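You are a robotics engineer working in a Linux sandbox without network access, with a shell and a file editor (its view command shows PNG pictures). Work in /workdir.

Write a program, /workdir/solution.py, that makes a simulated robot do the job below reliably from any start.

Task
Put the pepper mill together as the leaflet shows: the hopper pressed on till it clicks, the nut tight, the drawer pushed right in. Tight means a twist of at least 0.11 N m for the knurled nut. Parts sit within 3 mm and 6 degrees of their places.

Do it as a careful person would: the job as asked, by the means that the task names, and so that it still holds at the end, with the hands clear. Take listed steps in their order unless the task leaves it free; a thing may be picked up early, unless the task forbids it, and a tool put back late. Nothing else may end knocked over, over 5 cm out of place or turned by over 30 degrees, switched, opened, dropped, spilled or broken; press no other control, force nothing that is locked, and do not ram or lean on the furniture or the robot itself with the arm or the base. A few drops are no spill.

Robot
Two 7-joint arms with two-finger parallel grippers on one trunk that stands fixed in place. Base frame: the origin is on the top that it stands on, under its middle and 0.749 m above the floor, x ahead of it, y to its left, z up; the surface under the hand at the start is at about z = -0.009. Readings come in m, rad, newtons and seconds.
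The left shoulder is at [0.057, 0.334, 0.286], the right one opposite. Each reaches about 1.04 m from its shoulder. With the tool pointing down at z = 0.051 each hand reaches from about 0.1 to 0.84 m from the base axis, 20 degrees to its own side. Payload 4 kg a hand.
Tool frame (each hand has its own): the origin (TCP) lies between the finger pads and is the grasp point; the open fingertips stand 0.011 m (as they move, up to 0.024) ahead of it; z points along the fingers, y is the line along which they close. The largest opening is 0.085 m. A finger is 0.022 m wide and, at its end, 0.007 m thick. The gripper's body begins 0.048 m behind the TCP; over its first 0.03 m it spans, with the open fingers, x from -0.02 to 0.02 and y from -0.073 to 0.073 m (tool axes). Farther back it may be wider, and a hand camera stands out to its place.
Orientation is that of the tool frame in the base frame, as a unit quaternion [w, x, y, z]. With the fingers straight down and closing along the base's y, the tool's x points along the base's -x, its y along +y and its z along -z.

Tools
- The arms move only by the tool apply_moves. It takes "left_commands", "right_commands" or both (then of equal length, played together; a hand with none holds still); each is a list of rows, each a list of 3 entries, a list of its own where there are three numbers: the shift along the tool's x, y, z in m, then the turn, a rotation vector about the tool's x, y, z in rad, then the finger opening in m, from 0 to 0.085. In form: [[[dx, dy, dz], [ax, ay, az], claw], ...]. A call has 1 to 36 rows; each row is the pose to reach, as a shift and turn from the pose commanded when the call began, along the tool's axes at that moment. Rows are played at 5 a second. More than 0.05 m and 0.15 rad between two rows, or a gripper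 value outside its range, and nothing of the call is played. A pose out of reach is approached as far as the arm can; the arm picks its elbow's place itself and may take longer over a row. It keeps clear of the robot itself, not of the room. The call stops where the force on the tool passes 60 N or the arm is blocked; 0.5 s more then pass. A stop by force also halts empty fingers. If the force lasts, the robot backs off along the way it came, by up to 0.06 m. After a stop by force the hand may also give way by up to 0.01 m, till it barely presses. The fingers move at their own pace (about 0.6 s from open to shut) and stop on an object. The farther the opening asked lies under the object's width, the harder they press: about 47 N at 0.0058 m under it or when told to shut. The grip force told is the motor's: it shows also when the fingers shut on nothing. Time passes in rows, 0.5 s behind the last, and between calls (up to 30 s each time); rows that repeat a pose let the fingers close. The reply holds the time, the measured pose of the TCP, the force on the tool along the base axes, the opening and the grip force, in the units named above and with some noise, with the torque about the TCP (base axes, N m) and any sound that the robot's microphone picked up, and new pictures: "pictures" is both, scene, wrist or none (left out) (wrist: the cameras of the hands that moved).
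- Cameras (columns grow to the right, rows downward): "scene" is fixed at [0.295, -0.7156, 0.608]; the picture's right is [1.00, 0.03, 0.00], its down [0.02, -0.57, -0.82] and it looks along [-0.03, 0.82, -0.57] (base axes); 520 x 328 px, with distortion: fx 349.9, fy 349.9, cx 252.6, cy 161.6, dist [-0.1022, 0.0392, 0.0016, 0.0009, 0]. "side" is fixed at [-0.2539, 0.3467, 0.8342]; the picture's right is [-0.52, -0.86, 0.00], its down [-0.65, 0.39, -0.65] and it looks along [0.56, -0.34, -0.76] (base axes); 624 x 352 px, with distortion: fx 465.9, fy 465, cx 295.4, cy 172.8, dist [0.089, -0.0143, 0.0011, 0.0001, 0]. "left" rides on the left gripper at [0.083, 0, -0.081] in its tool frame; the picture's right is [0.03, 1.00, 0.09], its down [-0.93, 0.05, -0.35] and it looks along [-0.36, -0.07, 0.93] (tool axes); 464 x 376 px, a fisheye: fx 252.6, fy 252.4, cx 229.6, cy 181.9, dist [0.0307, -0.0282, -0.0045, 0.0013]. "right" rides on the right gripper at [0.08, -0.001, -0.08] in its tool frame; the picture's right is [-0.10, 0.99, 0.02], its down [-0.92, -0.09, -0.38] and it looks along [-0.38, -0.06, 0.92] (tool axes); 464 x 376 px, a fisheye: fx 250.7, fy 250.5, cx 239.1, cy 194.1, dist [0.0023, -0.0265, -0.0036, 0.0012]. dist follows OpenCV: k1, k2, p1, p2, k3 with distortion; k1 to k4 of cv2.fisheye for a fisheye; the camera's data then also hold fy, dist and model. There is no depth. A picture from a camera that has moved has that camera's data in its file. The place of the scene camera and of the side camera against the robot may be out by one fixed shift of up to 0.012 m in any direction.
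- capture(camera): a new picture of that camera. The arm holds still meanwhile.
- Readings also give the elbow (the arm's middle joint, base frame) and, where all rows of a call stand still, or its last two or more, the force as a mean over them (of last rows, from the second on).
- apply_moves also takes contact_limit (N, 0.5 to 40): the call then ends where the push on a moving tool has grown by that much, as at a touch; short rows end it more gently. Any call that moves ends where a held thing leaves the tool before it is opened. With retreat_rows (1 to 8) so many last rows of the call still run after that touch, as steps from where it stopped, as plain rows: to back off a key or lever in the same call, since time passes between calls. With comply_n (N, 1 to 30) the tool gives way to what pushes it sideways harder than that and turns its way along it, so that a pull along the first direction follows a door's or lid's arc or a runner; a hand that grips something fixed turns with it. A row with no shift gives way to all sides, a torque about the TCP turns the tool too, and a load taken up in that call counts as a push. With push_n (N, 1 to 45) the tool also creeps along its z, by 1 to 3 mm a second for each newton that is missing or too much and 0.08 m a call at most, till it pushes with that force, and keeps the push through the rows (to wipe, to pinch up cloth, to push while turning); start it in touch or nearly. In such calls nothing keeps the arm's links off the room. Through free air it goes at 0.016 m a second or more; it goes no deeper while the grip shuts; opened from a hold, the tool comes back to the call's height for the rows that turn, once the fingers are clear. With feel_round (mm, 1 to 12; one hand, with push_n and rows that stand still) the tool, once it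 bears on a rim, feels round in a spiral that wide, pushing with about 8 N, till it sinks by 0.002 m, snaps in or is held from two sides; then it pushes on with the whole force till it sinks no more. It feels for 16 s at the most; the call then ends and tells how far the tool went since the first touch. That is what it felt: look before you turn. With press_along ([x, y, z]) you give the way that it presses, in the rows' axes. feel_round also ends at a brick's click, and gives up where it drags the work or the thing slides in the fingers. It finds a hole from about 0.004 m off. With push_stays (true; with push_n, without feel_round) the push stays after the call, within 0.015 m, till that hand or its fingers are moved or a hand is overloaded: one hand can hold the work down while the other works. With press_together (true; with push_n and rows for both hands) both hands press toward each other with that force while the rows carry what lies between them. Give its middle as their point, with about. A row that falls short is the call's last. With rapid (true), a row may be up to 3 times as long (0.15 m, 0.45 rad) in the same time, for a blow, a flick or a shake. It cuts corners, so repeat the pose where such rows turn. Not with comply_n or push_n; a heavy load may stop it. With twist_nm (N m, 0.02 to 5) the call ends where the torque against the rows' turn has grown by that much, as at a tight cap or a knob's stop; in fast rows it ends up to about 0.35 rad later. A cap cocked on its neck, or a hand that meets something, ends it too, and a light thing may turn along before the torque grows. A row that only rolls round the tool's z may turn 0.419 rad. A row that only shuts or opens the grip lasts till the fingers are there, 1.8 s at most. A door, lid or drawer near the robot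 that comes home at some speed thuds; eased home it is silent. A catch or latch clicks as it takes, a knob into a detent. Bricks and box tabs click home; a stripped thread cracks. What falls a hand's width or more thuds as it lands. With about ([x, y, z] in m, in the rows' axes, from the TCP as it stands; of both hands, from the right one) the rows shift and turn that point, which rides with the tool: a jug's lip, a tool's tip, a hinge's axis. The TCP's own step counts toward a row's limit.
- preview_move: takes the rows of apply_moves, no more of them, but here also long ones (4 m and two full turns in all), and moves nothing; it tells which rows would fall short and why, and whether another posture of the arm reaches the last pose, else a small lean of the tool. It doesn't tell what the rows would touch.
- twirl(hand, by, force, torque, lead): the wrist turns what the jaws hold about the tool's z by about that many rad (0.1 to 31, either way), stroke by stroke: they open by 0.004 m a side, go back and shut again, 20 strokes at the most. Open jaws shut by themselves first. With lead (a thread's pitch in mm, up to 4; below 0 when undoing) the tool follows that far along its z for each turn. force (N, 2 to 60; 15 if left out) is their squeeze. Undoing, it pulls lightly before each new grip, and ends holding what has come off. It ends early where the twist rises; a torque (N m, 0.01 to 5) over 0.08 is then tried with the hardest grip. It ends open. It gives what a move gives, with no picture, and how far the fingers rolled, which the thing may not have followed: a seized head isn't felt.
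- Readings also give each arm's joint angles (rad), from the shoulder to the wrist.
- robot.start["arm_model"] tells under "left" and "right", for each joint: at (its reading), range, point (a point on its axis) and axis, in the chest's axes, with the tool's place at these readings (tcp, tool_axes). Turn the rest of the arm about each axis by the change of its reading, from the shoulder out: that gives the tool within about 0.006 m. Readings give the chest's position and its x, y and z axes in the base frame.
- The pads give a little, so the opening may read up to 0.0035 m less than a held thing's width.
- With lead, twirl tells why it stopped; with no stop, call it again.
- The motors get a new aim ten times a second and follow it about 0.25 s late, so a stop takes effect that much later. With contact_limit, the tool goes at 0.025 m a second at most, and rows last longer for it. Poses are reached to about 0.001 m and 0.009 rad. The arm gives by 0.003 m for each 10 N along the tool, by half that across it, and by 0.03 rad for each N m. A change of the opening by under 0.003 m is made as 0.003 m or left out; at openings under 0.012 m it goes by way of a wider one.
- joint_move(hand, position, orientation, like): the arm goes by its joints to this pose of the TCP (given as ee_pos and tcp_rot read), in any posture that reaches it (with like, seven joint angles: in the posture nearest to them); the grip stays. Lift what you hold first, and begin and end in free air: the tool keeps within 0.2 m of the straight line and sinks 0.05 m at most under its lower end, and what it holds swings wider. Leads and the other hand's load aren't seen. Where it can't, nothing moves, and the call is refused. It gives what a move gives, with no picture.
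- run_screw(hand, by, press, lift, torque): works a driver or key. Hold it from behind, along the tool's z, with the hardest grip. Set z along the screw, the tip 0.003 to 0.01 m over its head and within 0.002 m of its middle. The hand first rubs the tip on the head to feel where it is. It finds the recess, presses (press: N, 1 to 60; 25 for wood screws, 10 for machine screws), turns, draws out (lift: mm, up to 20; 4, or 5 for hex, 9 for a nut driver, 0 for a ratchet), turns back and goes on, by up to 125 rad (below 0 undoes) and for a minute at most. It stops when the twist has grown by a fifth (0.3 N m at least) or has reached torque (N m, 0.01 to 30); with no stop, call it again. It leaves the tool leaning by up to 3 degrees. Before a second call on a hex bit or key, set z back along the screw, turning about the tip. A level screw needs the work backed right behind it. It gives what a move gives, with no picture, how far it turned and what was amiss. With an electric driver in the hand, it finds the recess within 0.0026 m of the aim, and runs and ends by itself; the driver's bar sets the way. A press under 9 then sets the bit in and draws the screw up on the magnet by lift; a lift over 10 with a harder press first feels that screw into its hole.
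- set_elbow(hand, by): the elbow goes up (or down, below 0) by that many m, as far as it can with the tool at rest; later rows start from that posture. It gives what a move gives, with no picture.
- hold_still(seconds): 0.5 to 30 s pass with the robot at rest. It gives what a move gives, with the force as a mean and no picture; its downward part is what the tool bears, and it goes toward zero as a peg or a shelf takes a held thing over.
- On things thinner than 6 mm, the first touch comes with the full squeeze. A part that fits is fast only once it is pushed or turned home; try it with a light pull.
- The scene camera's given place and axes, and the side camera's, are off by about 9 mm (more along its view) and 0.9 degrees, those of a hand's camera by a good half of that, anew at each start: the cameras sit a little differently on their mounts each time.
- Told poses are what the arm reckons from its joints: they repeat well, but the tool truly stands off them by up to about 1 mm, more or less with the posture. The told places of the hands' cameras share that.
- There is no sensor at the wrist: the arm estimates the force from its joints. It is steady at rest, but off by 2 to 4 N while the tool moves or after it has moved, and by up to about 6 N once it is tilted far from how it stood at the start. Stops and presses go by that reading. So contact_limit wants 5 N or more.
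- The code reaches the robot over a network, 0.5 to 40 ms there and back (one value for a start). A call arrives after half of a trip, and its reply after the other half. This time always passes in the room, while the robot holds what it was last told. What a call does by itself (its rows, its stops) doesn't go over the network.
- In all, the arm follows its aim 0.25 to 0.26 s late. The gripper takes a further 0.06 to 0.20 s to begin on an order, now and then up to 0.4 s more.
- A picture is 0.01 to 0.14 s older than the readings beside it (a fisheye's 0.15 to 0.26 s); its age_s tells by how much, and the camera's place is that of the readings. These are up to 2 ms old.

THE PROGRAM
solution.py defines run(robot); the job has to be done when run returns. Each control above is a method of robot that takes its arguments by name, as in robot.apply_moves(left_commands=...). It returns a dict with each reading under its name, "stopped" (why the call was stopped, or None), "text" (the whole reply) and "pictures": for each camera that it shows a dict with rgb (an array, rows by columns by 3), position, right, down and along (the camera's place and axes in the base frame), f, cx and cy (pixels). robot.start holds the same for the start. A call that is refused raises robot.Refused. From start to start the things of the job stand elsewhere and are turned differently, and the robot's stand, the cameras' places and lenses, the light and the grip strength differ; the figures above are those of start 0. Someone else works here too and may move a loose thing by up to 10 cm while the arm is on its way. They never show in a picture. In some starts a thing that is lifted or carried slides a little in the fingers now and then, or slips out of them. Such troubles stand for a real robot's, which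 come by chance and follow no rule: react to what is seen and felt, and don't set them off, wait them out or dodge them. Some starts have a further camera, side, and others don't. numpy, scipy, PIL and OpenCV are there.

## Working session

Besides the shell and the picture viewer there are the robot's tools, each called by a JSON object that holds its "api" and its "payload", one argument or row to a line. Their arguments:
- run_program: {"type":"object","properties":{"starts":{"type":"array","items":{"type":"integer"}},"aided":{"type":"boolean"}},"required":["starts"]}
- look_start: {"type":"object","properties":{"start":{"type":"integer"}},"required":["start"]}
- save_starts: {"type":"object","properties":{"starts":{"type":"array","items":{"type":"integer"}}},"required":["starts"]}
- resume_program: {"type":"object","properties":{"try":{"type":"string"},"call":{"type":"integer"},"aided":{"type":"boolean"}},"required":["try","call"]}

Start 0 reads:
time: 0.0
left_ee_pos: [0.4612, 0.2879, 0.3633]
left_tcp_rot: [0.001, -0.001, 1.0, 0.0]
left_contact_force: [0.0, 0.0, 0.0]
left_wrist_torque: [0.0, 0.0, 0.0]
left_width: 0.0852
left_gripper_force: 0.1
left_joint angles: [-0.677, 0.44, -1.22, 1.407, 0.412, 1.573, 2.632]
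left_elbow: [0.1889, 0.4461, 0.6691]
right_ee_pos: [0.3678, -0.0771, 0.3524]
right_tcp_rot: [-0.001, -0.001, 1.0, 0.0]
right_contact_force: [0.0, 0.0, 0.0]
right_wrist_torque: [0.0, 0.0, 0.0]
right_width: 0.0852
right_gripper_force: 0.2
right_joint angles: [0.459, 0.222, -0.288, 1.47, 0.063, 1.459, 2.395]
right_elbow: [0.1438, -0.2951, 0.6969]
chest position: [-0.0, -0.0, 0.2858]
chest axes: [[1.0, 0.0, 0.0], [0.0, 1.0, 0.0], [0.0, 0.0, 1.0]]
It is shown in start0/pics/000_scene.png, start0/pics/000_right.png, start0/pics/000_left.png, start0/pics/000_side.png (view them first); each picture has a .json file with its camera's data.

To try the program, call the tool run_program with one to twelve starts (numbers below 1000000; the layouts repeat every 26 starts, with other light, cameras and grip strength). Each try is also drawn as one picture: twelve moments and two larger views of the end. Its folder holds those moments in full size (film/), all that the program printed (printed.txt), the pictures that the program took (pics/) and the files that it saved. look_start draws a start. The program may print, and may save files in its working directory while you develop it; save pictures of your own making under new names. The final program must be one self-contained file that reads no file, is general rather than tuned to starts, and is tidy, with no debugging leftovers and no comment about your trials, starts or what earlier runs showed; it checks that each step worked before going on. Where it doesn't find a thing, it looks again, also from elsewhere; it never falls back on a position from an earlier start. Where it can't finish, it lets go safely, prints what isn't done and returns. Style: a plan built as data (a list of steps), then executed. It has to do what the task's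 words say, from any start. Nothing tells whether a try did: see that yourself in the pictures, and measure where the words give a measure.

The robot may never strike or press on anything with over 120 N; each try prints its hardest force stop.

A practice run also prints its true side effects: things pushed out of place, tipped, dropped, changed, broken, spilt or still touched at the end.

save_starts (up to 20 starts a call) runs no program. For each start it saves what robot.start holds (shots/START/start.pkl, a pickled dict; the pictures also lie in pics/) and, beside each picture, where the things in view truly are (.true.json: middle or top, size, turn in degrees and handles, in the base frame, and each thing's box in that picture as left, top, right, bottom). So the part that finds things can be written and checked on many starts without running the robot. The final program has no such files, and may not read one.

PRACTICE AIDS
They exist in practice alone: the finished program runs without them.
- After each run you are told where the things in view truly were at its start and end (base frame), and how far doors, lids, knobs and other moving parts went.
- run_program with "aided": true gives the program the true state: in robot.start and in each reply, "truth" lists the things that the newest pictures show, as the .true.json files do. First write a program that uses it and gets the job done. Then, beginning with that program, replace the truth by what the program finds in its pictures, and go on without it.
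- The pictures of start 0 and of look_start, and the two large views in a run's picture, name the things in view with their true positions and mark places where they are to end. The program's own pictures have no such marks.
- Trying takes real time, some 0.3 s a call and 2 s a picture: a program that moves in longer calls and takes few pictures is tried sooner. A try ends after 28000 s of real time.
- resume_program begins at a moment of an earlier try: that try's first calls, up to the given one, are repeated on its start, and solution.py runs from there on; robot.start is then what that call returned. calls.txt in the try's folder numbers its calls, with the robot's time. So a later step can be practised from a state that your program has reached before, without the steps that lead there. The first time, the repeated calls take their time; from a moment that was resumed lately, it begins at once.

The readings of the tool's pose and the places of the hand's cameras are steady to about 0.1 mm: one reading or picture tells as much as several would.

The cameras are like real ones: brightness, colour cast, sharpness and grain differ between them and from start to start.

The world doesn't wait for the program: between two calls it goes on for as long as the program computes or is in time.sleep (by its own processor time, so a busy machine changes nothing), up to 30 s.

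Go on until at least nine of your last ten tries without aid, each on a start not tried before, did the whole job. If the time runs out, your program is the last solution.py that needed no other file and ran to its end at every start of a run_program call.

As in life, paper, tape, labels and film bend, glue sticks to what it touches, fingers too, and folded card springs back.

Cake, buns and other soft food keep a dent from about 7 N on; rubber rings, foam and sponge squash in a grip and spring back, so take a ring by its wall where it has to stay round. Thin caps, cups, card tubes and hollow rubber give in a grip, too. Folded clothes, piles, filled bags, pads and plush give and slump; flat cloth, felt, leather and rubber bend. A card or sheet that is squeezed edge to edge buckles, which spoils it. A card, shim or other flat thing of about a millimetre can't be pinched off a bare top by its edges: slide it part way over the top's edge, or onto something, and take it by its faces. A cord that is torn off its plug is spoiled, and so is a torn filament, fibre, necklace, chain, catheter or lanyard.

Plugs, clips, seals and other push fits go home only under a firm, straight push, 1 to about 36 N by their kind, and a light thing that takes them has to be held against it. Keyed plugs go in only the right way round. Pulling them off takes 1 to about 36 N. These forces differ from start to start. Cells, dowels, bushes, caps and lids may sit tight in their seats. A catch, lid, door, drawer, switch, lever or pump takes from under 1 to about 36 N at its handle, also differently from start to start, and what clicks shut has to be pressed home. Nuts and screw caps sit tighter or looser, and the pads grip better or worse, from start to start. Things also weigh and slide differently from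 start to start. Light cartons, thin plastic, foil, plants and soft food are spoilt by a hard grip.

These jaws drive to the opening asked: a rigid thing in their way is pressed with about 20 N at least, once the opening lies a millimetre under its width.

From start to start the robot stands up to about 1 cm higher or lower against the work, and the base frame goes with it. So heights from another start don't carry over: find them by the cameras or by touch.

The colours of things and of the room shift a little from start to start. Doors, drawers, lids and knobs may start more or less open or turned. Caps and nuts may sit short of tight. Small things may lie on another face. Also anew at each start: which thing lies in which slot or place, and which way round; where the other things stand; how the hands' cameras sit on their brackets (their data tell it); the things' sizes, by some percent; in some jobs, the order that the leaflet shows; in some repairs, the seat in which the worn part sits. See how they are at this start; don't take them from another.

```bash
cd /workdir; ls -laR . | head -50; cat start0/pics/*.json; nproc; python3 -c "import cv2,scipy,numpy;print(cv2.__version__,scipy.__version__,numpy.__version__)"; pip list 2>/dev/null
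```

```text
.:
total 16
drwxr-xr-x  4 agent agent 4096 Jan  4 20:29 .
drwxr-xr-x 22 root  root  4096 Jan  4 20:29 ..
drwxr-xr-x  2 agent agent 4096 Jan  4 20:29 pics
drwxr-xr-x  3 agent agent 4096 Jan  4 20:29 start0

./pics:
total 8
drwxr-xr-x 2 agent agent 4096 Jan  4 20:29 .
drwxr-xr-x 4 agent agent 4096 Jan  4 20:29 ..

./start0:
total 12
drwxr-xr-x 3 agent agent 4096 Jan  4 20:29 .
drwxr-xr-x 4 agent agent 4096 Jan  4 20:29 ..
drwxr-xr-x 2 agent agent 4096 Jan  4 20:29 pics

./start0/pics:
total 1068
drwxr-xr-x 2 agent agent   4096 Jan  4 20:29 .
drwxr-xr-x 3 agent agent   4096 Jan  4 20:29 ..
-rw-r--r-- 1 agent agent    275 Jan  1  1970 000_left.json
-rw-r--r-- 1 agent agent 270457 Jan  1  1970 000_left.png
-rw-r--r-- 1 agent agent    277 Jan  1  1970 000_right.json
-rw-r--r-- 1 agent agent 208355 Jan  1  1970 000_right.png
-rw-r--r-- 1 agent agent    273 Jan  1  1970 000_scene.json
-rw-r--r-- 1 agent agent 245725 Jan  1  1970 000_scene.png
-rw-r--r-- 1 agent agent    276 Jan  1  1970 000_side.json
-rw-r--r-- 1 agent agent 338749 Jan  1  1970 000_side.png
{"position": [0.3783, 0.288, 0.4443], "right": [-0.0261, 0.996, -0.0859], "down": [0.9331, 0.0552, 0.3555], "along": [0.3588, -0.0709, -0.9307], "f": 252.6, "cx": 229.6, "cy": 181.9, "fy": 252.4, "dist": [0.0307, -0.0282, -0.0045, 0.0013], "model": "fisheye", "age_s": 0.175}{"position": [0.2886, -0.0784, 0.4314], "right": [0.1039, 0.9943, -0.0225], "down": [0.9201, -0.0875, 0.3816], "along": [0.3775, -0.0603, -0.924], "f": 250.7, "cx": 239.1, "cy": 194.1, "fy": 250.5, "dist": [0.0023, -0.0265, -0.0036, 0.0012], "model": "fisheye", "age_s": 0.198}{"position": [0.295, -0.7156, 0.608], "right": [0.9994, 0.034, 0.0], "down": [0.0194, -0.5695, -0.8218], "along": [-0.0279, 0.8213, -0.5698], "f": 349.9, "cx": 252.6, "cy":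 161.6, "fy": 349.9, "dist": [-0.1022, 0.0392, 0.0016, 0.0009, 0], "model": "radial", "age_s": 0.036}{"position": [-0.2539, 0.3467, 0.8342], "right": [-0.5175, -0.8557, 0.0], "down": [-0.6512, 0.3938, -0.6488], "along": [0.5551, -0.3357, -0.761], "f": 465.9, "cx": 295.4, "cy": 172.8, "fy": 465.0, "dist": [0.089, -0.0143, 0.0011, 0.0001, 0], "model": "radial", "age_s": 0.015}2
4.12.0 1.16.1 2.3.5
```

View /workdir/start0/pics/000_scene.png

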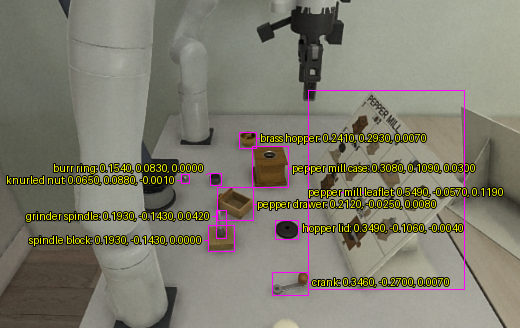

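View /workdir/start0/pics/000_right.png

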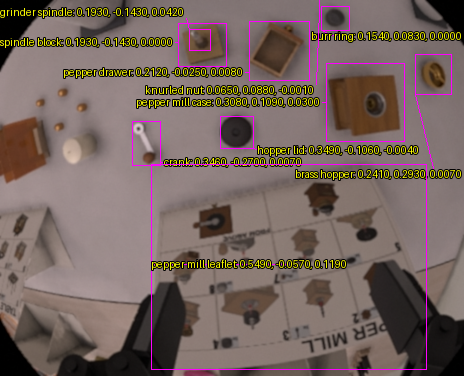

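View /workdir/start0/pics/000_left.png

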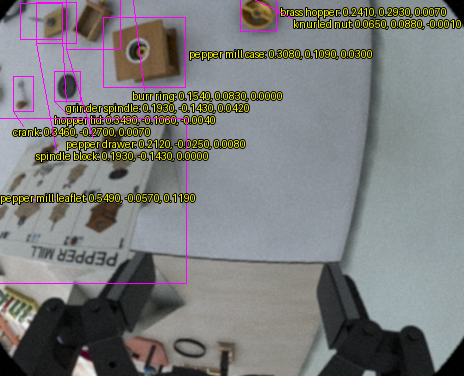

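View /workdir/start0/pics/000_side.png

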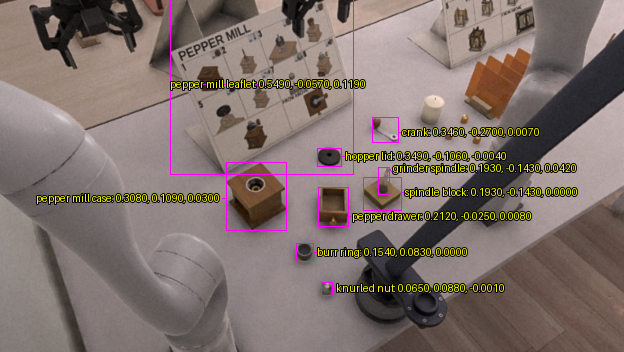

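{"api": "save_starts", "payload": {
  "starts": [0,1,2,3,4,5,6,7,8,9,10,11,12,13,14,15]
}}

```text
shots/0: start.pkl, pics/000_scene.true.json, pics/000_right.true.json, pics/000_left.true.json, pics/000_side.true.json
shots/1: start.pkl, pics/000_scene.true.json, pics/000_right.true.json, pics/000_left.true.json, pics/000_side.true.json
shots/2: start.pkl, pics/000_scene.true.json, pics/000_right.true.json, pics/000_left.true.json, pics/000_side.true.json
shots/3: start.pkl, pics/000_scene.true.json, pics/000_right.true.json, pics/000_left.true.json, pics/000_side.true.json
shots/4: start.pkl, pics/000_scene.true.json, pics/000_right.true.json, pics/000_left.true.json, pics/000_side.true.json
shots/5: start.pkl, pics/000_scene.true.json, pics/000_right.true.json, pics/000_left.true.json, pics/000_side.true.json
shots/6: start.pkl, pics/000_scene.true.json, pics/000_right.true.json, pics/000_left.true.json, pics/000_side.true.json
shots/7: start.pkl, pics/000_scene.true.json, pics/000_right.true.json, pics/000_left.true.json, pics/000_side.true.json
shots/8: start.pkl, pics/000_scene.true.json, pics/000_right.true.json, pics/000_left.true.json, pics/000_side.true.json
shots/9: start.pkl, pics/000_scene.true.json, pics/000_right.true.json, pics/000_left.true.json, pics/000_side.true.json
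shots/10: start.pkl, pics/000_scene.true.json, pics/000_right.true.json, pics/000_left.true.json, pics/000_side.true.json
shots/11: start.pkl, pics/000_scene.true.json, pics/000_right.true.json, pics/000_left.true.json, pics/000_side.true.json
shots/12: start.pkl, pics/000_scene.true.json, pics/000_right.true.json, pics/000_left.true.json, pics/000_side.true.json
shots/13: start.pkl, pics/000_scene.true.json, pics/000_right.true.json, pics/000_left.true.json, pics/000_side.true.json
shots/14: start.pkl, pics/000_scene.true.json, pics/000_right.true.json, pics/000_left.true.json, pics/000_side.true.json
shots/15: start.pkl, pics/000_scene.true.json, pics/000_right.true.json, pics/000_left.true.json, pics/000_side.true.json
```

{"api": "look_start", "payload": {
  "start": 1
}}

```text
time: 0.0
left_ee_pos: [0.4597, 0.4883, 0.343]
left_tcp_rot: [0.0, 0.0, 1.0, 0.001]
left_contact_force: [0.0, 0.0, 0.0]
left_wrist_torque: [0.0, 0.0, 0.0]
left_width: 0.0852
left_gripper_force: 0.0
left_joint angles: [0.079, 0.309, 0.648, 1.424, -0.183, 1.47, -2.58]
left_elbow: [0.192, 0.326, 0.6852]
right_ee_pos: [0.3756, 0.0208, 0.354]
right_tcp_rot: [0.001, 0.0, 1.0, 0.001]
right_contact_force: [0.0, 0.0, 0.0]
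right_wrist_torque: [0.0, 0.0, 0.0]
right_width: 0.0852
right_gripper_force: 0.0
right_joint angles: [0.84, 0.382, 0.007, 1.227, -0.002, 1.529, 2.309]
right_elbow: [0.169, -0.217, 0.6758]
chest position: [0.0002, 0.0001, 0.2858]
chest axes: [[1.0, 0.0001, 0.0], [-0.0001, 1.0, 0.0], [0.0, 0.0, 1.0]]
pictures: runs/002_start1/pics/000_scene.png, runs/002_start1/pics/000_right.png, runs/002_start1/pics/000_left.png, runs/002_start1/pics/000_side.png
```

```bash
cd /workdir; ls shots/0 shots/0/pics; cat shots/0/pics/000_scene.true.json; echo; python3 -c "
import pickle
s=pickle.load(open('shots/0/start.pkl','rb'))
for k,v in s.items():
    if k=='pictures':
        for c,p in v.items(): print(c,{a:(b if a!='rgb' else b.shape) for a,b in p.items()})
    else: print(k,v)
"
```

```text
shots/0:
pics
start.pkl

shots/0/pics:
000_left.json
000_left.png
000_left.true.json
000_right.json
000_right.png
000_right.true.json
000_scene.json
000_scene.png
000_scene.true.json
000_side.json
000_side.png
000_side.true.json
{"time_s": 0.0, "things": [{"name": "pepper mill case", "centre": [0.308, 0.109, 0.03], "size": [0.092, 0.092, 0.078], "yaw": -174.0, "tilt": 0, "foot_top_z": [-0.009, 0.069], "box": [252, 146, 288, 187]}, {"name": "grinder spindle", "centre": [0.193, -0.143, 0.042], "size": [0.023, 0.023, 0.093], "yaw": -69.0, "tilt": 0, "foot_top_z": [-0.005, 0.088], "box": [216, 210, 226, 238]}, {"name": "burr ring", "centre": [0.154, 0.083, 0.0], "size": [0.032, 0.032, 0.019], "yaw": -99.0, "tilt": 0, "foot_top_z": [-0.009, 0.01], "box": [210, 173, 221, 185]}, {"name": "hopper lid", "centre": [0.349, -0.106, -0.004], "size": [0.055, 0.055, 0.011], "yaw": -152.0, "tilt": 0, "foot_top_z": [-0.009, 0.001], "box": [275, 220, 298, 239]}, {"name": "crank", "centre": [0.346, -0.27, 0.007],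 "size": [0.076, 0.021, 0.032], "yaw": 17.0, "tilt": 0, "foot_top_z": [-0.009, 0.023], "box": [272, 272, 308, 295]}, {"name": "pepper drawer", "centre": [0.212, -0.025, 0.008], "size": [0.061, 0.088, 0.035], "yaw": -124.0, "tilt": 0, "foot_top_z": [-0.009, 0.026], "box": [217, 187, 253, 220]}, {"name": "brass hopper", "centre": [0.241, 0.293, 0.007], "size": [0.055, 0.055, 0.032], "yaw": -116.0, "tilt": 0, "foot_top_z": [-0.009, 0.023], "box": [239, 132, 256, 148]}, {"name": "knurled nut", "centre": [0.065, 0.088, -0.001], "size": [0.021, 0.021, 0.017], "yaw": 94.0, "tilt": 0, "foot_top_z": [-0.009, 0.008], "box": [181, 174, 189, 183]}, {"name": "pepper mill leaflet", "centre": [0.549, -0.057, 0.119], "size": [0.408, 0.187, 0.257], "yaw": -82.0, "tilt": 0, "foot_top_z": [-0.009, 0.248], "box": [308, 90, 464, 289]}, {"name": "spindle block", "centre": [0.193, -0.143, 0.0], "size": [0.057, 0.057, 0.02], "yaw": -84.0, "tilt": 0, "foot_top_z": [-0.009, 0.01], "box": [208, 225, 234, 251]}]}
stopped None
text time: 0.0
left_ee_pos: [0.4612, 0.2879, 0.3633]
left_tcp_rot: [0.001, -0.001, 1.0, 0.0]
left_contact_force: [0.0, 0.0, 0.0]
left_wrist_torque: [0.0, 0.0, 0.0]
left_width: 0.0852
left_gripper_force: 0.1
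left_joint angles: [-0.677, 0.44, -1.22, 1.407, 0.412, 1.573, 2.632]
left_elbow: [0.1889, 0.4461, 0.6691]
right_ee_pos: [0.3678, -0.0771, 0.3524]
right_tcp_rot: [-0.001, -0.001, 1.0, 0.0]
right_contact_force: [0.0, 0.0, 0.0]
right_wrist_torque: [0.0, 0.0, 0.0]
right_width: 0.0852
right_gripper_force: 0.2
right_joint angles: [0.459, 0.222, -0.288, 1.47, 0.063, 1.459, 2.395]
right_elbow: [0.1438, -0.2951, 0.6969]
chest position: [-0.0, -0.0, 0.2858]
chest axes: [[1.0, 0.0, 0.0], [0.0, 1.0, 0.0], [0.0, 0.0, 1.0]]
time 0.0
left_ee_pos [0.4612, 0.2879, 0.3633]
left_tcp_rot [0.001, -0.001, 1.0, 0.0]
left_contact_force [0.0, 0.0, 0.0]
left_wrist_torque [0.0, 0.0, 0.0]
left_width 0.0852
left_gripper_force 0.1
left_joint angles [-0.677, 0.44, -1.22, 1.407, 0.412, 1.573, 2.632]
left_elbow [0.1889, 0.4461, 0.6691]
right_ee_pos [0.3678, -0.0771, 0.3524]
right_tcp_rot [-0.001, -0.001, 1.0, 0.0]
right_contact_force [0.0, 0.0, 0.0]
right_wrist_torque [0.0, 0.0, 0.0]
right_width 0.0852
right_gripper_force 0.2
right_joint angles [0.459, 0.222, -0.288, 1.47, 0.063, 1.459, 2.395]
right_elbow [0.1438, -0.2951, 0.6969]
chest position [-0.0, -0.0, 0.2858]
chest axes [[1.0, 0.0, 0.0], [0.0, 1.0, 0.0], [0.0, 0.0, 1.0]]
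scene {'position': array([ 0.295 , -0.7156,  0.608 ]), 'right': array([0.9994, 0.034 , 0.    ]), 'down': array([ 0.0194, -0.5695, -0.8218]), 'along': array([-0.0279,  0.8213, -0.5698]), 'f': 349.9, 'cx': 252.6, 'cy': 161.6, 'fy': 349.9, 'dist': array([-0.1022,  0.0392,  0.0016,  0.0009,  0.    ]), 'model': 'radial', 'age_s': 0.036, 'rgb': (328, 520, 3)}
right {'position': array([ 0.2886, -0.0784,  0.4314]), 'right': array([ 0.1039,  0.9943, -0.0225]), 'down': array([ 0.9201, -0.0875,  0.3816]), 'along': array([ 0.3775, -0.0603, -0.924 ]), 'f': 250.7, 'cx': 239.1, 'cy': 194.1, 'fy': 250.5, 'dist': array([ 0.0023, -0.0265, -0.0036,  0.0012]), 'model': 'fisheye', 'age_s': 0.198, 'rgb': (376, 464, 3)}
left {'position': array([0.3783, 0.288 , 0.4443]), 'right': array([-0.0261,  0.996 , -0.0859]), 'down': array([0.9331, 0.0552, 0.3555]), 'along': array([ 0.3588, -0.0709, -0.9307]), 'f': 252.6, 'cx': 229.6, 'cy': 181.9, 'fy': 252.4, 'dist': array([ 0.0307, -0.0282, -0.0045,  0.0013]), 'model': 'fisheye', 'age_s': 0.175, 'rgb': (376, 464, 3)}
side {'position': array([-0.2539,  0.3467,  0.8342]), 'right': array([-0.5175, -0.8557,  0.    ]), 'down': array([-0.6512,  0.3938, -0.6488]), 'along': array([ 0.5551, -0.3357, -0.761 ]), 'f': 465.9, 'cx': 295.4, 'cy': 172.8, 'fy': 465.0, 'dist': array([ 0.089 , -0.0143,  0.0011,  0.0001,  0.    ]), 'model': 'radial', 'age_s': 0.015, 'rgb': (352, 624, 3)}
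arm_model {'left': {'at': [-0.67754, 0.4393, -1.22016, 1.40691, 0.4112, 1.57289, 2.63248], 'range': [[-3.05433, 3.05433], [-2.19911, 2.19911], [-3.05433, 3.05433], [0.03491, 2.53073], [-3.05433, 3.05433], [-2.04204, 2.04204], [-3.05433, 3.05433]], 'point': [[0.06, 0.33, -0.1283], [0.0566, 0.3342, 0.0], [0.1223, 0.3952, 0.1904], [0.1892, 0.4462, 0.3834], [0.3685, 0.3398, 0.3867], [0.461, 0.2882, 0.3871], [0.4611, 0.2879, 0.2196]], 'axis': [[0.0, 0.0, -1.0], [-0.6269, 0.7791, 0.0], [0.3314, 0.2666, 0.9051], [0.4469, 0.8005, -0.3994], [0.8739, -0.4861, 0.0035], [0.4861, 0.8739, 0.0004], [0.0014, -0.0004, -1.0]], 'slides': [False, False, False, False, False, False, False], 'tcp': [0.4613, 0.2879, 0.0776], 'tool_axes': [[-1.0, -0.0015, -0.0014], [-0.0015, 1.0, -0.0004], [0.0014, -0.0004, -1.0]]}, 'right': {'at': [0.45955, 0.22183, -0.28868, 1.47027, 0.06213, 1.45944, 2.39407], 'range': [[-3.05433, 3.05433], [-2.19911, 2.19911], [-3.05433, 3.05433], [0.03491, 2.53073], [-3.05433, 3.05433], [-2.04204, 2.04204], [-3.05433, 3.05433]], 'point': [[0.06, -0.33, -0.1283], [0.0624, -0.3348, 0.0], [0.1067, -0.32, 0.2053], [0.1439, -0.2948, 0.4109], [0.2913, -0.1491, 0.3879], [0.3683, -0.0773, 0.3761], [0.368, -0.0772, 0.2086]], 'axis': [[0.0, 0.0, 1.0], [-0.4436, 0.8962, 0.0], [-0.1972, -0.0976, -0.9755], [-0.6741, 0.736, 0.0626], [-0.728, -0.6764, 0.112], [-0.6806, 0.7327, 0.001], [0.0013, -0.0001, 1.0]], 'slides': [False, False, False, False, False, False, False], 'tcp': [0.3678, -0.0772, 0.0666], 'tool_axes': [[-1.0, -0.001, 0.0013], [-0.001, 1.0, 0.0001], [-0.0013, 0.0001, -1.0]]}}
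```

View /workdir/runs/002_start1/pics/000_side.png

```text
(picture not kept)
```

{"api": "save_starts", "payload": {
  "starts": [16,17,18,19,20,21,22,23,24,25,26,27,28,29,52,53]
}}

```text
shots/16: start.pkl, pics/000_scene.true.json, pics/000_right.true.json, pics/000_left.true.json, pics/000_side.true.json
shots/17: start.pkl, pics/000_scene.true.json, pics/000_right.true.json, pics/000_left.true.json, pics/000_side.true.json
shots/18: start.pkl, pics/000_scene.true.json, pics/000_right.true.json, pics/000_left.true.json, pics/000_side.true.json
shots/19: start.pkl, pics/000_scene.true.json, pics/000_right.true.json, pics/000_left.true.json, pics/000_side.true.json
shots/20: start.pkl, pics/000_scene.true.json, pics/000_right.true.json, pics/000_left.true.json, pics/000_side.true.json
shots/21: start.pkl, pics/000_scene.true.json, pics/000_right.true.json, pics/000_left.true.json, pics/000_side.true.json
shots/22: start.pkl, pics/000_scene.true.json, pics/000_right.true.json, pics/000_left.true.json, pics/000_side.true.json
shots/23: start.pkl, pics/000_scene.true.json, pics/000_right.true.json, pics/000_left.true.json, pics/000_side.true.json
shots/24: start.pkl, pics/000_scene.true.json, pics/000_right.true.json, pics/000_left.true.json, pics/000_side.true.json
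shots/25: start.pkl, pics/000_scene.true.json, pics/000_right.true.json, pics/000_left.true.json, pics/000_side.true.json
shots/26: start.pkl, pics/000_scene.true.json, pics/000_right.true.json, pics/000_left.true.json, pics/000_side.true.json
shots/27: start.pkl, pics/000_scene.true.json, pics/000_right.true.json, pics/000_left.true.json, pics/000_side.true.json
shots/28: start.pkl, pics/000_scene.true.json, pics/000_right.true.json, pics/000_left.true.json, pics/000_side.true.json
shots/29: start.pkl, pics/000_scene.true.json, pics/000_right.true.json, pics/000_left.true.json, pics/000_side.true.json
shots/52: start.pkl, pics/000_scene.true.json, pics/000_right.true.json, pics/000_left.true.json, pics/000_side.true.json
shots/53: start.pkl, pics/000_scene.true.json, pics/000_right.true.json, pics/000_left.true.json, pics/000_side.true.json
```

```bash
cd /workdir; mkdir -p dev; cat > dev/tab.py <<'E'
import json,glob,os,pickle
def things(s):
    d={}
    for f in glob.glob(f'/workdir/shots/{s}/pics/*.true.json'):
        for t in json.load(open(f))['things']: d[t['name']]=t
    return d
if __name__=='__main__':
    S=sorted(int(x) for x in os.listdir('shots'))
    names=set()
    for s in S: names|=set(things(s))
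    for n in sorted(names):
        print(n)
        for s in S:
            t=things(s).get(n)
            if t: print('  ',s,t['centre'],t['size'],t['yaw'],t['tilt'],{k:v for k,v in t.items() if k not in('name','centre','size','yaw','tilt','box','foot_top_z')} or '')
            else: print('  ',s,None)
E
python3 dev/tab.py | tr -d ' ' | head -400
```

```text
brassfinial
0None
1None
2[0.239,-0.358,0.002][0.017,0.017,0.019]-86.00
3[0.272,-0.387,0.003][0.017,0.017,0.02]-82.00
4[0.305,-0.323,0.005][0.019,0.019,0.021]-77.00
5[0.236,-0.5,0.007][0.017,0.017,0.02]-110.00
6[0.187,-0.433,0.009][0.018,0.018,0.021]-140.00
7[0.247,-0.327,0.0][0.017,0.017,0.02]-64.00
8[0.155,-0.228,0.008][0.019,0.019,0.022]-88.00
9[0.698,-0.054,0.004][0.017,0.017,0.02]-1.00
10[0.688,-0.08,0.0][0.017,0.017,0.019]-9.00
11None
12[0.258,-0.117,0.001][0.018,0.018,0.02]138.00
13[0.191,-0.402,0.003][0.018,0.018,0.02]-64.00
14[0.173,-0.142,0.01][0.019,0.019,0.022]-84.00
15None
16[0.746,-0.027,0.002][0.017,0.017,0.019]17.00
17[0.196,-0.215,0.008][0.019,0.019,0.021]-103.00
18[0.21,-0.521,0.007][0.018,0.018,0.02]-84.00
19[0.232,-0.413,0.002][0.017,0.017,0.019]-107.00
20[0.274,-0.216,0.009][0.019,0.019,0.022]-51.00
21[0.288,-0.478,0.004][0.017,0.017,0.02]-73.00
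22[0.206,-0.299,0.002][0.017,0.017,0.019]-83.00
23[0.215,-0.382,0.0][0.017,0.017,0.019]-103.00
24[0.749,-0.168,0.002][0.018,0.018,0.021]0.00
25[0.154,0.157,0.006][0.019,0.019,0.022]176.00
26None
27[0.222,-0.303,0.005][0.018,0.018,0.02]-112.00
28[0.189,-0.362,0.002][0.017,0.017,0.019]-86.00
29[0.227,-0.466,0.003][0.017,0.017,0.02]-85.00
52None
53None
brasshopper
0[0.241,0.293,0.007][0.055,0.055,0.032]-116.00
1[0.292,0.292,0.012][0.057,0.057,0.033]-1.00
2[0.034,0.173,0.009][0.058,0.058,0.034]-130.00
3[0.059,0.149,0.01][0.059,0.059,0.035]-94.00
4[0.229,0.368,0.01][0.054,0.054,0.032]86.00
5[0.284,0.199,0.014][0.057,0.057,0.033]-29.00
6[0.049,0.132,0.016][0.058,0.058,0.034]-154.00
7[0.233,0.214,0.007][0.057,0.057,0.033]142.00
8[0.237,0.443,0.014][0.055,0.055,0.032]-161.00
9[0.117,-0.15,0.01][0.057,0.057,0.033]-109.00
10[0.174,-0.32,0.007][0.055,0.055,0.032]-170.00
11[0.137,-0.125,0.01][0.054,0.054,0.031]148.00
12[0.788,-0.532,0.007][0.057,0.057,0.033]-18.00
13[0.066,0.193,0.009][0.056,0.056,0.033]43.00
14[0.264,0.511,0.015][0.054,0.054,0.032]85.00
15[0.227,0.456,0.013][0.055,0.055,0.032]80.00
16[0.097,-0.124,0.009][0.058,0.058,0.034]-164.00
17[0.322,0.492,0.015][0.059,0.059,0.035]-86.00
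18[0.077,0.135,0.013][0.055,0.055,0.032]76.00
19[0.248,0.166,0.009][0.056,0.056,0.033]-57.00
20[0.181,0.358,0.014][0.054,0.054,0.032]-27.00
21[0.049,0.171,0.01][0.056,0.056,0.033]-63.00
22[0.199,0.26,0.009][0.057,0.057,0.033]141.00
23[0.193,0.198,0.007][0.055,0.055,0.032]-76.00
24[0.041,-0.162,0.008][0.056,0.056,0.033]-81.00
25[0.897,0.137,0.011][0.054,0.054,0.032]-12.00
26[0.241,0.293,0.007][0.055,0.055,0.032]-116.00
27[0.292,0.292,0.012][0.057,0.057,0.033]-1.00
28[0.034,0.173,0.009][0.058,0.058,0.034]-130.00
29[0.059,0.149,0.01][0.059,0.059,0.035]-94.00
52[0.241,0.293,0.007][0.055,0.055,0.032]-116.00
53[0.292,0.292,0.012][0.057,0.057,0.033]-1.00
burrring
0[0.154,0.083,0.0][0.032,0.032,0.019]-99.00
1[0.24,0.499,0.005][0.033,0.033,0.02]-100.00
2[0.254,0.22,0.002][0.034,0.034,0.02]100.00
3[0.36,0.119,0.003][0.035,0.035,0.02]-75.00
4[0.38,-0.065,0.003][0.032,0.032,0.019]122.00
5[0.206,-0.093,0.007][0.033,0.033,0.02]170.00
6[0.258,0.165,0.009][0.034,0.034,0.02]62.00
7[0.091,0.035,0.0][0.033,0.033,0.019]-88.00
8[0.24,0.28,0.007][0.032,0.032,0.019]-4.00
9[0.216,-0.021,0.004][0.033,0.033,0.02]103.00
10[0.421,-0.205,0.0][0.032,0.032,0.019]-16.00
11[0.187,-0.209,0.003][0.031,0.031,0.019]-46.00
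12[0.727,-0.484,0.0][0.033,0.033,0.02]4.00
13[0.309,0.098,0.002][0.033,0.033,0.019]144.00
14[0.321,0.392,0.009][0.032,0.032,0.019]-154.00
15[0.325,0.349,0.006][0.032,0.032,0.019]162.00
16[0.341,-0.103,0.002][0.034,0.034,0.02]-53.00
17[0.162,0.448,0.008][0.035,0.035,0.02]-46.00
18[0.272,0.033,0.007][0.032,0.032,0.019]-53.00
19[0.23,0.007,0.002][0.033,0.033,0.019]-21.00
20[0.351,0.399,0.007][0.032,0.032,0.019]-26.00
21[0.338,0.005,0.003][0.033,0.033,0.019]-174.00
22[0.369,0.096,0.002][0.033,0.033,0.02]115.00
23[0.173,0.273,0.0][0.032,0.032,0.019]42.00
24[0.326,-0.076,0.001][0.033,0.033,0.019]92.00
25[0.478,0.158,0.004][0.032,0.032,0.019]-118.00
26[0.154,0.083,0.0][0.032,0.032,0.019]-99.00
27[0.24,0.499,0.005][0.033,0.033,0.02]-100.00
28[0.254,0.22,0.002][0.034,0.034,0.02]100.00
29[0.36,0.119,0.003][0.035,0.035,0.02]-75.00
52[0.154,0.083,0.0][0.032,0.032,0.019]-99.00
53[0.24,0.499,0.005][0.033,0.033,0.02]-100.00
crank
0[0.346,-0.27,0.007][0.076,0.021,0.032]17.00
1[0.221,-0.196,0.012][0.078,0.022,0.033]151.00
2[0.369,-0.259,0.009][0.079,0.022,0.034]161.00
3[0.288,-0.316,0.01][0.081,0.022,0.035]-179.00
4[0.231,-0.266,0.01][0.074,0.02,0.032]-63.00
5[0.246,-0.189,0.014][0.077,0.021,0.033]-130.00
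6[0.214,-0.352,0.016][0.08,0.022,0.034]-179.00
7[0.086,-0.215,0.007][0.077,0.021,0.033]22.00
8[0.367,-0.004,0.014][0.075,0.021,0.032]-82.00
9[0.362,-0.203,0.01][0.078,0.022,0.033]66.00
10[0.504,0.091,0.007][0.075,0.021,0.032]116.00
11[0.589,-0.117,0.01][0.073,0.02,0.031]131.00
12[0.426,-0.237,0.007][0.077,0.021,0.033]-40.00
13[0.268,-0.099,0.009][0.077,0.021,0.033]114.00
14[0.276,-0.014,0.015][0.074,0.021,0.032]-126.00
15[0.198,0.091,0.013][0.076,0.021,0.032]-95.00
16[0.501,-0.041,0.009][0.079,0.022,0.034]-146.00
17[0.133,0.106,0.015][0.081,0.023,0.035]-162.00
18[0.336,-0.237,0.013][0.076,0.021,0.032]101.00
19[0.219,-0.076,0.009][0.076,0.021,0.033]-27.00
20[0.389,0.196,0.014][0.074,0.02,0.032]109.00
21[0.355,-0.295,0.01][0.076,0.021,0.033]172.00
22[0.288,-0.249,0.009][0.078,0.022,0.033]-15.00
23[0.306,-0.01,0.007][0.076,0.021,0.032]-160.00
24[0.608,-0.256,0.008][0.076,0.021,0.033]172.00
25[0.45,-0.053,0.011][0.074,0.02,0.032]26.00
26[0.346,-0.27,0.007][0.076,0.021,0.032]17.00
27[0.221,-0.196,0.012][0.078,0.022,0.033]151.00
28[0.369,-0.259,0.009][0.079,0.022,0.034]161.00
29[0.288,-0.316,0.01][0.081,0.022,0.035]-179.00
52[0.346,-0.27,0.007][0.076,0.021,0.032]17.00
53[0.221,-0.196,0.012][0.078,0.022,0.033]151.00
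grinderspindle
0[0.193,-0.143,0.042][0.023,0.023,0.093]-69.00
1[0.148,-0.064,0.047][0.024,0.024,0.095]-67.00
2[0.076,-0.109,0.046][0.024,0.024,0.097]142.00
3[0.185,-0.241,0.048][0.025,0.025,0.099]-74.00
4[0.27,-0.152,0.044][0.022,0.022,0.09]49.00
5[0.182,-0.293,0.049][0.023,0.023,0.095]104.00
6[0.334,-0.264,0.053][0.024,0.024,0.098]30.00
7[0.16,-0.107,0.042][0.023,0.023,0.095]-9.00
8[0.154,0.034,0.048][0.023,0.023,0.092]-30.00
9[0.524,-0.046,0.046][0.023,0.023,0.095]-134.00
10[0.521,-0.011,0.041][0.023,0.023,0.091]-106.00
11[0.44,-0.184,0.044][0.022,0.022,0.09]-47.00
12[0.342,-0.313,0.043][0.023,0.023,0.095]132.00
13[0.172,-0.232,0.044][0.023,0.023,0.094]16.00
14[0.068,0.096,0.049][0.022,0.022,0.091]77.00
15[0.114,-0.045,0.048][0.023,0.023,0.093]-64.00
16[0.492,-0.192,0.046][0.024,0.024,0.097]-87.00
17[0.197,0.012,0.052][0.025,0.025,0.099]-83.00
18[0.231,-0.259,0.048][0.023,0.023,0.092]87.00
19[0.078,-0.132,0.044][0.023,0.023,0.093]70.00
20[0.161,0.075,0.048][0.022,0.022,0.09]-35.00
21[0.175,-0.292,0.045][0.023,0.023,0.093]-2.00
22[0.192,-0.162,0.044][0.023,0.023,0.095]-53.00
23[0.155,-0.167,0.042][0.023,0.023,0.092]-87.00
24[0.443,-0.239,0.043][0.023,0.023,0.093]88.00
25[0.407,0.219,0.045][0.022,0.022,0.09]174.00
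26[0.193,-0.143,0.042][0.023,0.023,0.093]-69.00
27[0.148,-0.064,0.047][0.024,0.024,0.095]-67.00
28[0.075,-0.109,0.046][0.024,0.024,0.097]142.00
29[0.185,-0.241,0.048][0.025,0.025,0.099]-74.00
52[0.193,-0.143,0.042][0.023,0.023,0.093]-69.00
53[0.148,-0.064,0.047][0.024,0.024,0.095]-67.00
hopperlid
0[0.349,-0.106,-0.004][0.055,0.055,0.011]-152.00
1[0.315,0.02,0.001][0.057,0.057,0.011]100.00
2[0.111,0.092,-0.002][0.058,0.058,0.011]-9.00
3[0.378,-0.102,-0.001][0.059,0.059,0.011]-26.00
4[0.134,-0.004,-0.001][0.054,0.054,0.01]-107.00
5[0.368,-0.321,0.003][0.057,0.057,0.011]-7.00
6[0.146,-0.255,0.004][0.058,0.058,0.011]168.00
7[0.3,-0.048,-0.005][0.057,0.057,0.011]126.00
8[0.252,-0.078,0.003][0.055,0.055,0.011]-114.00
9[0.465,-0.232,-0.001][0.057,0.057,0.011]-54.00
10[0.444,-0.021,-0.004][0.055,0.055,0.011]-139.00
11[0.424,-0.275,-0.001][0.054,0.054,0.01]-162.00
12[0.526,-0.188,-0.004][0.057,0.057,0.011]174.00
13[0.343,-0.106,-0.002][0.056,0.056,0.011]-111.00
14[0.047,0.2,0.004][0.054,0.054,0.01]-35.00
15[0.249,-0.045,0.002][0.055,0.055,0.011]-153.00
16[0.627,0.044,-0.002][0.058,0.058,0.011]-30.00
17[0.064,0.163,0.003][0.059,0.059,0.011]83.00
18[0.268,-0.385,0.002][0.055,0.055,0.011]-12.00
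19[0.178,-0.149,-0.002][0.056,0.056,0.011]-127.00
20[0.132,0.181,0.003][0.054,0.054,0.01]104.00
21[0.259,-0.123,-0.001][0.056,0.056,0.011]-178.00
22[0.372,-0.085,-0.002][0.057,0.057,0.011]11.00
23[0.149,-0.056,-0.004][0.055,0.055,0.011]-150.00
24[0.53,-0.071,-0.003][0.056,0.056,0.011]24.00
25[0.475,0.065,0.0][0.054,0.054,0.01]86.00
26[0.349,-0.106,-0.004][0.055,0.055,0.011]-152.00
27[0.315,0.02,0.001][0.057,0.057,0.011]100.00
28[0.111,0.092,-0.002][0.058,0.058,0.011]-9.00
29[0.378,-0.102,-0.001][0.059,0.059,0.011]-26.00
52[0.349,-0.106,-0.004][0.055,0.055,0.011]-152.00
53[0.315,0.02,0.001][0.057,0.057,0.011]100.00
knurlednut
0[0.065,0.088,-0.001][0.021,0.021,0.017]94.00
1[0.159,0.209,0.004][0.022,0.022,0.018]117.00
2[0.23,0.306,0.001][0.022,0.022,0.018]20.00
3[0.078,-0.06,0.002][0.022,0.022,0.018]107.00
4[0.229,0.085,0.002][0.02,0.02,0.017]0.00
5[0.227,0.115,0.006][0.021,0.021,0.018]163.00
6[0.271,-0.006,0.008][0.022,0.022,0.018]15.00
7[0.107,0.183,-0.001][0.021,0.021,0.018]128.00
8[0.289,0.37,0.006][0.021,0.021,0.017]53.00
9[0.248,0.028,0.003][0.022,0.022,0.018]-104.00
10[0.233,-0.202,-0.001][0.021,0.021,0.017]-137.00
11[0.215,-0.023,0.002][0.02,0.02,0.017]134.00
12[0.574,-0.365,-0.001][0.021,0.021,0.018]41.00
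13[0.194,0.349,0.001][0.021,0.021,0.017]54.00
14[-0.014,0.405,0.008][0.021,0.021,0.017]1.00
15[0.375,0.161,0.005][0.021,0.021,0.017]137.00
16[0.305,-0.235,0.001][0.022,0.022,0.018]-54.00
17[0.137,0.333,0.007][0.023,0.023,0.018]63.00
18[0.096,0.028,0.006][0.021,0.021,0.017]-155.00
19[0.265,0.295,0.001][0.021,0.021,0.017]-13.00
20[0.354,0.274,0.006][0.02,0.02,0.017]-125.00
21[0.318,-0.226,0.002][0.021,0.021,0.017]-19.00
22[0.103,0.069,0.001][0.022,0.022,0.018]114.00
23[0.089,0.16,-0.001][0.021,0.021,0.017]-72.00
24[0.266,-0.043,0.0][0.021,0.021,0.017]29.00
25[0.695,0.288,0.003][0.02,0.02,0.017]-73.00
26[0.065,0.088,-0.001][0.021,0.021,0.017]94.00
27[0.159,0.209,0.004][0.022,0.022,0.018]117.00
28[0.23,0.306,0.001][0.022,0.022,0.018]20.00
29[0.078,-0.06,0.002][0.022,0.022,0.018]107.00
52[0.065,0.088,-0.001][0.021,0.021,0.017]94.00
53[0.159,0.209,0.004][0.022,0.022,0.018]117.00
lanternleaflet
0None
1None
2None
3[0.591,-0.753,0.132][0.44,0.202,0.278]-85.00
4None
5None
6None
7[0.524,-0.73,0.116][0.4,0.183,0.253]-99.00
8None
9None
10None
11None
12None
13None
14None
15None
16None
17None
18None
19None
20None
21None
22None
23None
24None
25None
26None
27None
28None
29None
52None
53None
narrowpane
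0None
1None
2None
3[0.247,-0.604,0.051][0.073,0.003,0.105]3.00
4None
5None
6None
7[0.228,-0.6,0.055][0.082,0.003,0.118]3.00
8None
9None
10None
11None
12[0.158,-0.014,0.057][0.083,0.003,0.12]-137.00
13None
14None
15None
16None
17None
18[0.235,-0.673,0.06][0.078,0.003,0.113]-8.00
19[0.298,-0.57,0.05][0.072,0.003,0.104]29.00
20None
21[0.31,-0.641,0.054][0.075,0.003,0.108]-24.00
22None
23None
24None
25None
26None
27None
28None
29None
52None
53None
pepperdrawer
0[0.212,-0.025,0.008][0.061,0.088,0.035]-124.00
1[0.326,0.149,0.013][0.063,0.09,0.036]84.00
2[0.284,0.112,0.011][0.064,0.092,0.037]-143.00
3[0.187,0.015,0.012][0.065,0.094,0.038]-5.00
4[0.109,0.115,0.011][0.059,0.085,0.034]-23.00
5[0.215,0.004,0.015][0.062,0.09,0.036]51.00
6[0.105,-0.094,0.017][0.064,0.093,0.037]127.00
7[0.176,-0.002,0.008][0.062,0.09,0.036]47.00
8[0.328,0.132,0.015][0.061,0.087,0.035]-162.00
9[0.241,-0.109,0.012][0.063,0.09,0.036]117.00
10[0.234,0.049,0.008][0.06,0.087,0.035]37.00
11[0.325,-0.227,0.011][0.059,0.085,0.034]-27.00
12[0.488,-0.546,0.009][0.063,0.09,0.036]38.00
13[0.219,0.017,0.01][0.062,0.089,0.036]145.00
14[0.175,0.33,0.017][0.06,0.086,0.035]-61.00
15[0.179,0.235,0.014][0.061,0.088,0.035]85.00
16[0.262,-0.103,0.011][0.064,0.092,0.037]33.00
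17[0.288,0.334,0.017][0.065,0.094,0.038]-136.00
18[0.263,-0.146,0.015][0.061,0.088,0.035]-131.00
19[0.14,0.036,0.01][0.061,0.088,0.035]179.00
20[0.299,0.208,0.015][0.06,0.086,0.034]83.00
21[0.16,-0.009,0.011][0.061,0.088,0.035]34.00
22[0.32,0.192,0.01][0.063,0.09,0.036]-114.00
23[0.226,0.062,0.008][0.061,0.088,0.035]-164.00
24[0.319,-0.203,0.009][0.061,0.088,0.036]64.00
25[0.64,0.125,0.012][0.059,0.085,0.034]-155.00
26[0.212,-0.025,0.008][0.061,0.088,0.035]-124.00
27[0.326,0.149,0.013][0.063,0.09,0.036]84.00
28[0.284,0.112,0.011][0.064,0.092,0.037]-143.00
29[0.187,0.015,0.012][0.065,0.094,0.038]-5.00
52[0.212,-0.025,0.008][0.061,0.088,0.035]-124.00
53[0.326,0.149,0.013][0.063,0.09,0.036]84.00
peppermillcase
0[0.308,0.109,0.03][0.092,0.092,0.078]-174.00
1[0.128,0.125,0.035][0.094,0.094,0.08]-134.00
2[0.283,-0.009,0.033][0.096,0.096,0.082]-105.00
3[0.246,-0.098,0.035][0.098,0.098,0.084]106.00
4[0.381,0.068,0.032][0.089,0.089,0.076]-160.00
5[0.353,-0.203,0.037][0.094,0.094,0.08]124.00
6[0.305,-0.131,0.04][0.097,0.097,0.083]-174.00
7[0.303,-0.189,0.03][0.094,0.094,0.08]21.00
8[0.138,0.205,0.036][0.091,0.091,0.078]-150.00
9[0.347,-0.052,0.034][0.094,0.094,0.08]20.00
10[0.306,-0.11,0.029][0.09,0.09,0.077]-93.00
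11[0.419,-0.033,0.032][0.089,0.089,0.076]49.00
12[0.701,-0.328,0.031][0.094,0.094,0.08]-122.00
13[0.365,-0.257,0.032][0.093,0.093,0.079]115.00
14[0.258,0.197,0.038][0.09,0.09,0.077]-94.00
15[0.312,0.088,0.036][0.092,0.092,0.078]0.00
16[0.392,0.025,0.033][0.096,0.096,0.082]-96.00
17[0.286,0.112,0.04][0.098,0.098,0.084]-19.00
18[0.078,-0.17,0.036][0.092,0.092,0.078]-64.00
19[0.32,-0.22,0.032][0.092,0.092,0.079]89.00
20[0.33,0.072,0.036][0.089,0.089,0.076]38.00
21[0.117,-0.168,0.033][0.092,0.092,0.079]110.00
22[0.228,0.045,0.032][0.094,0.094,0.08]172.00
23[0.362,-0.244,0.03][0.092,0.092,0.078]175.00
24[0.437,-0.113,0.031][0.092,0.092,0.079]89.00
25[0.658,-0.007,0.033][0.089,0.089,0.076]63.00
26[0.308,0.109,0.03][0.092,0.092,0.078]-174.00
27[0.128,0.125,0.035][0.094,0.094,0.08]-134.00
28[0.283,-0.009,0.033][0.096,0.096,0.082]-105.00
29[0.246,-0.098,0.035][0.098,0.098,0.084]106.00
52[0.308,0.109,0.03][0.092,0.092,0.078]-174.00
53[0.128,0.125,0.035][0.094,0.094,0.08]-134.00
peppermillleaflet
0[0.549,-0.057,0.119][0.408,0.187,0.257]-82.00
1[0.525,-0.001,0.139][0.454,0.208,0.287]-98.00
2[0.521,0.129,0.122][0.41,0.188,0.259]-70.00
3[0.548,-0.072,0.132][0.44,0.202,0.278]-86.00
4[0.565,-0.084,0.136][0.449,0.206,0.284]-94.00
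5[0.543,-0.15,0.134][0.433,0.198,0.273]-92.00
6[0.545,-0.203,0.126][0.404,0.185,0.255]-83.00
7[0.505,-0.114,0.116][0.4,0.183,0.253]-81.00
8[0.557,0.108,0.124][0.4,0.183,0.252]-97.00
9[0.431,0.21,0.135][0.447,0.205,0.282]-6.00
10[0.462,0.262,0.129][0.438,0.201,0.277]9.00
11[0.455,0.181,0.131][0.432,0.198,0.273]13.00
12[0.279,-0.61,0.122][0.415,0.19,0.262]118.00
13[0.566,-0.086,0.129][0.431,0.197,0.272]-93.00
14[0.489,0.291,0.124][0.396,0.182,0.25]-80.00
15[0.553,0.084,0.122][0.396,0.181,0.25]-102.00
16[0.453,0.237,0.135][0.453,0.208,0.286]-4.00
17[0.552,0.103,0.128][0.413,0.189,0.261]-77.00
18[0.5,-0.115,0.128][0.414,0.19,0.261]-95.00
19[0.546,-0.086,0.12][0.404,0.185,0.255]-76.00
20[0.595,0.177,0.14][0.452,0.207,0.285]-108.00
21[0.563,-0.054,0.135][0.447,0.205,0.282]-84.00
22[0.56,-0.009,0.134][0.45,0.206,0.284]-90.00
23[0.543,-0.111,0.134][0.453,0.208,0.286]-91.00
24[0.442,0.195,0.116][0.396,0.182,0.25]13.00
25[0.546,-0.235,0.124][0.407,0.187,0.257]176.00
26[0.549,-0.057,0.119][0.408,0.187,0.257]-82.00
27[0.525,-0.001,0.139][0.454,0.208,0.287]-98.00
28[0.521,0.129,0.122][0.41,0.188,0.259]-70.00
29[0.548,-0.072,0.132][0.44,0.202,0.278]-86.00
52[0.549,-0.057,0.119][0.408,0.187,0.257]-82.00
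53[0.525,-0.001,0.139][0.454,0.208,0.287]-98.00
pillarcandle
0None
1None
2[0.366,-0.328,0.027][0.044,0.044,0.07]-31.00
```

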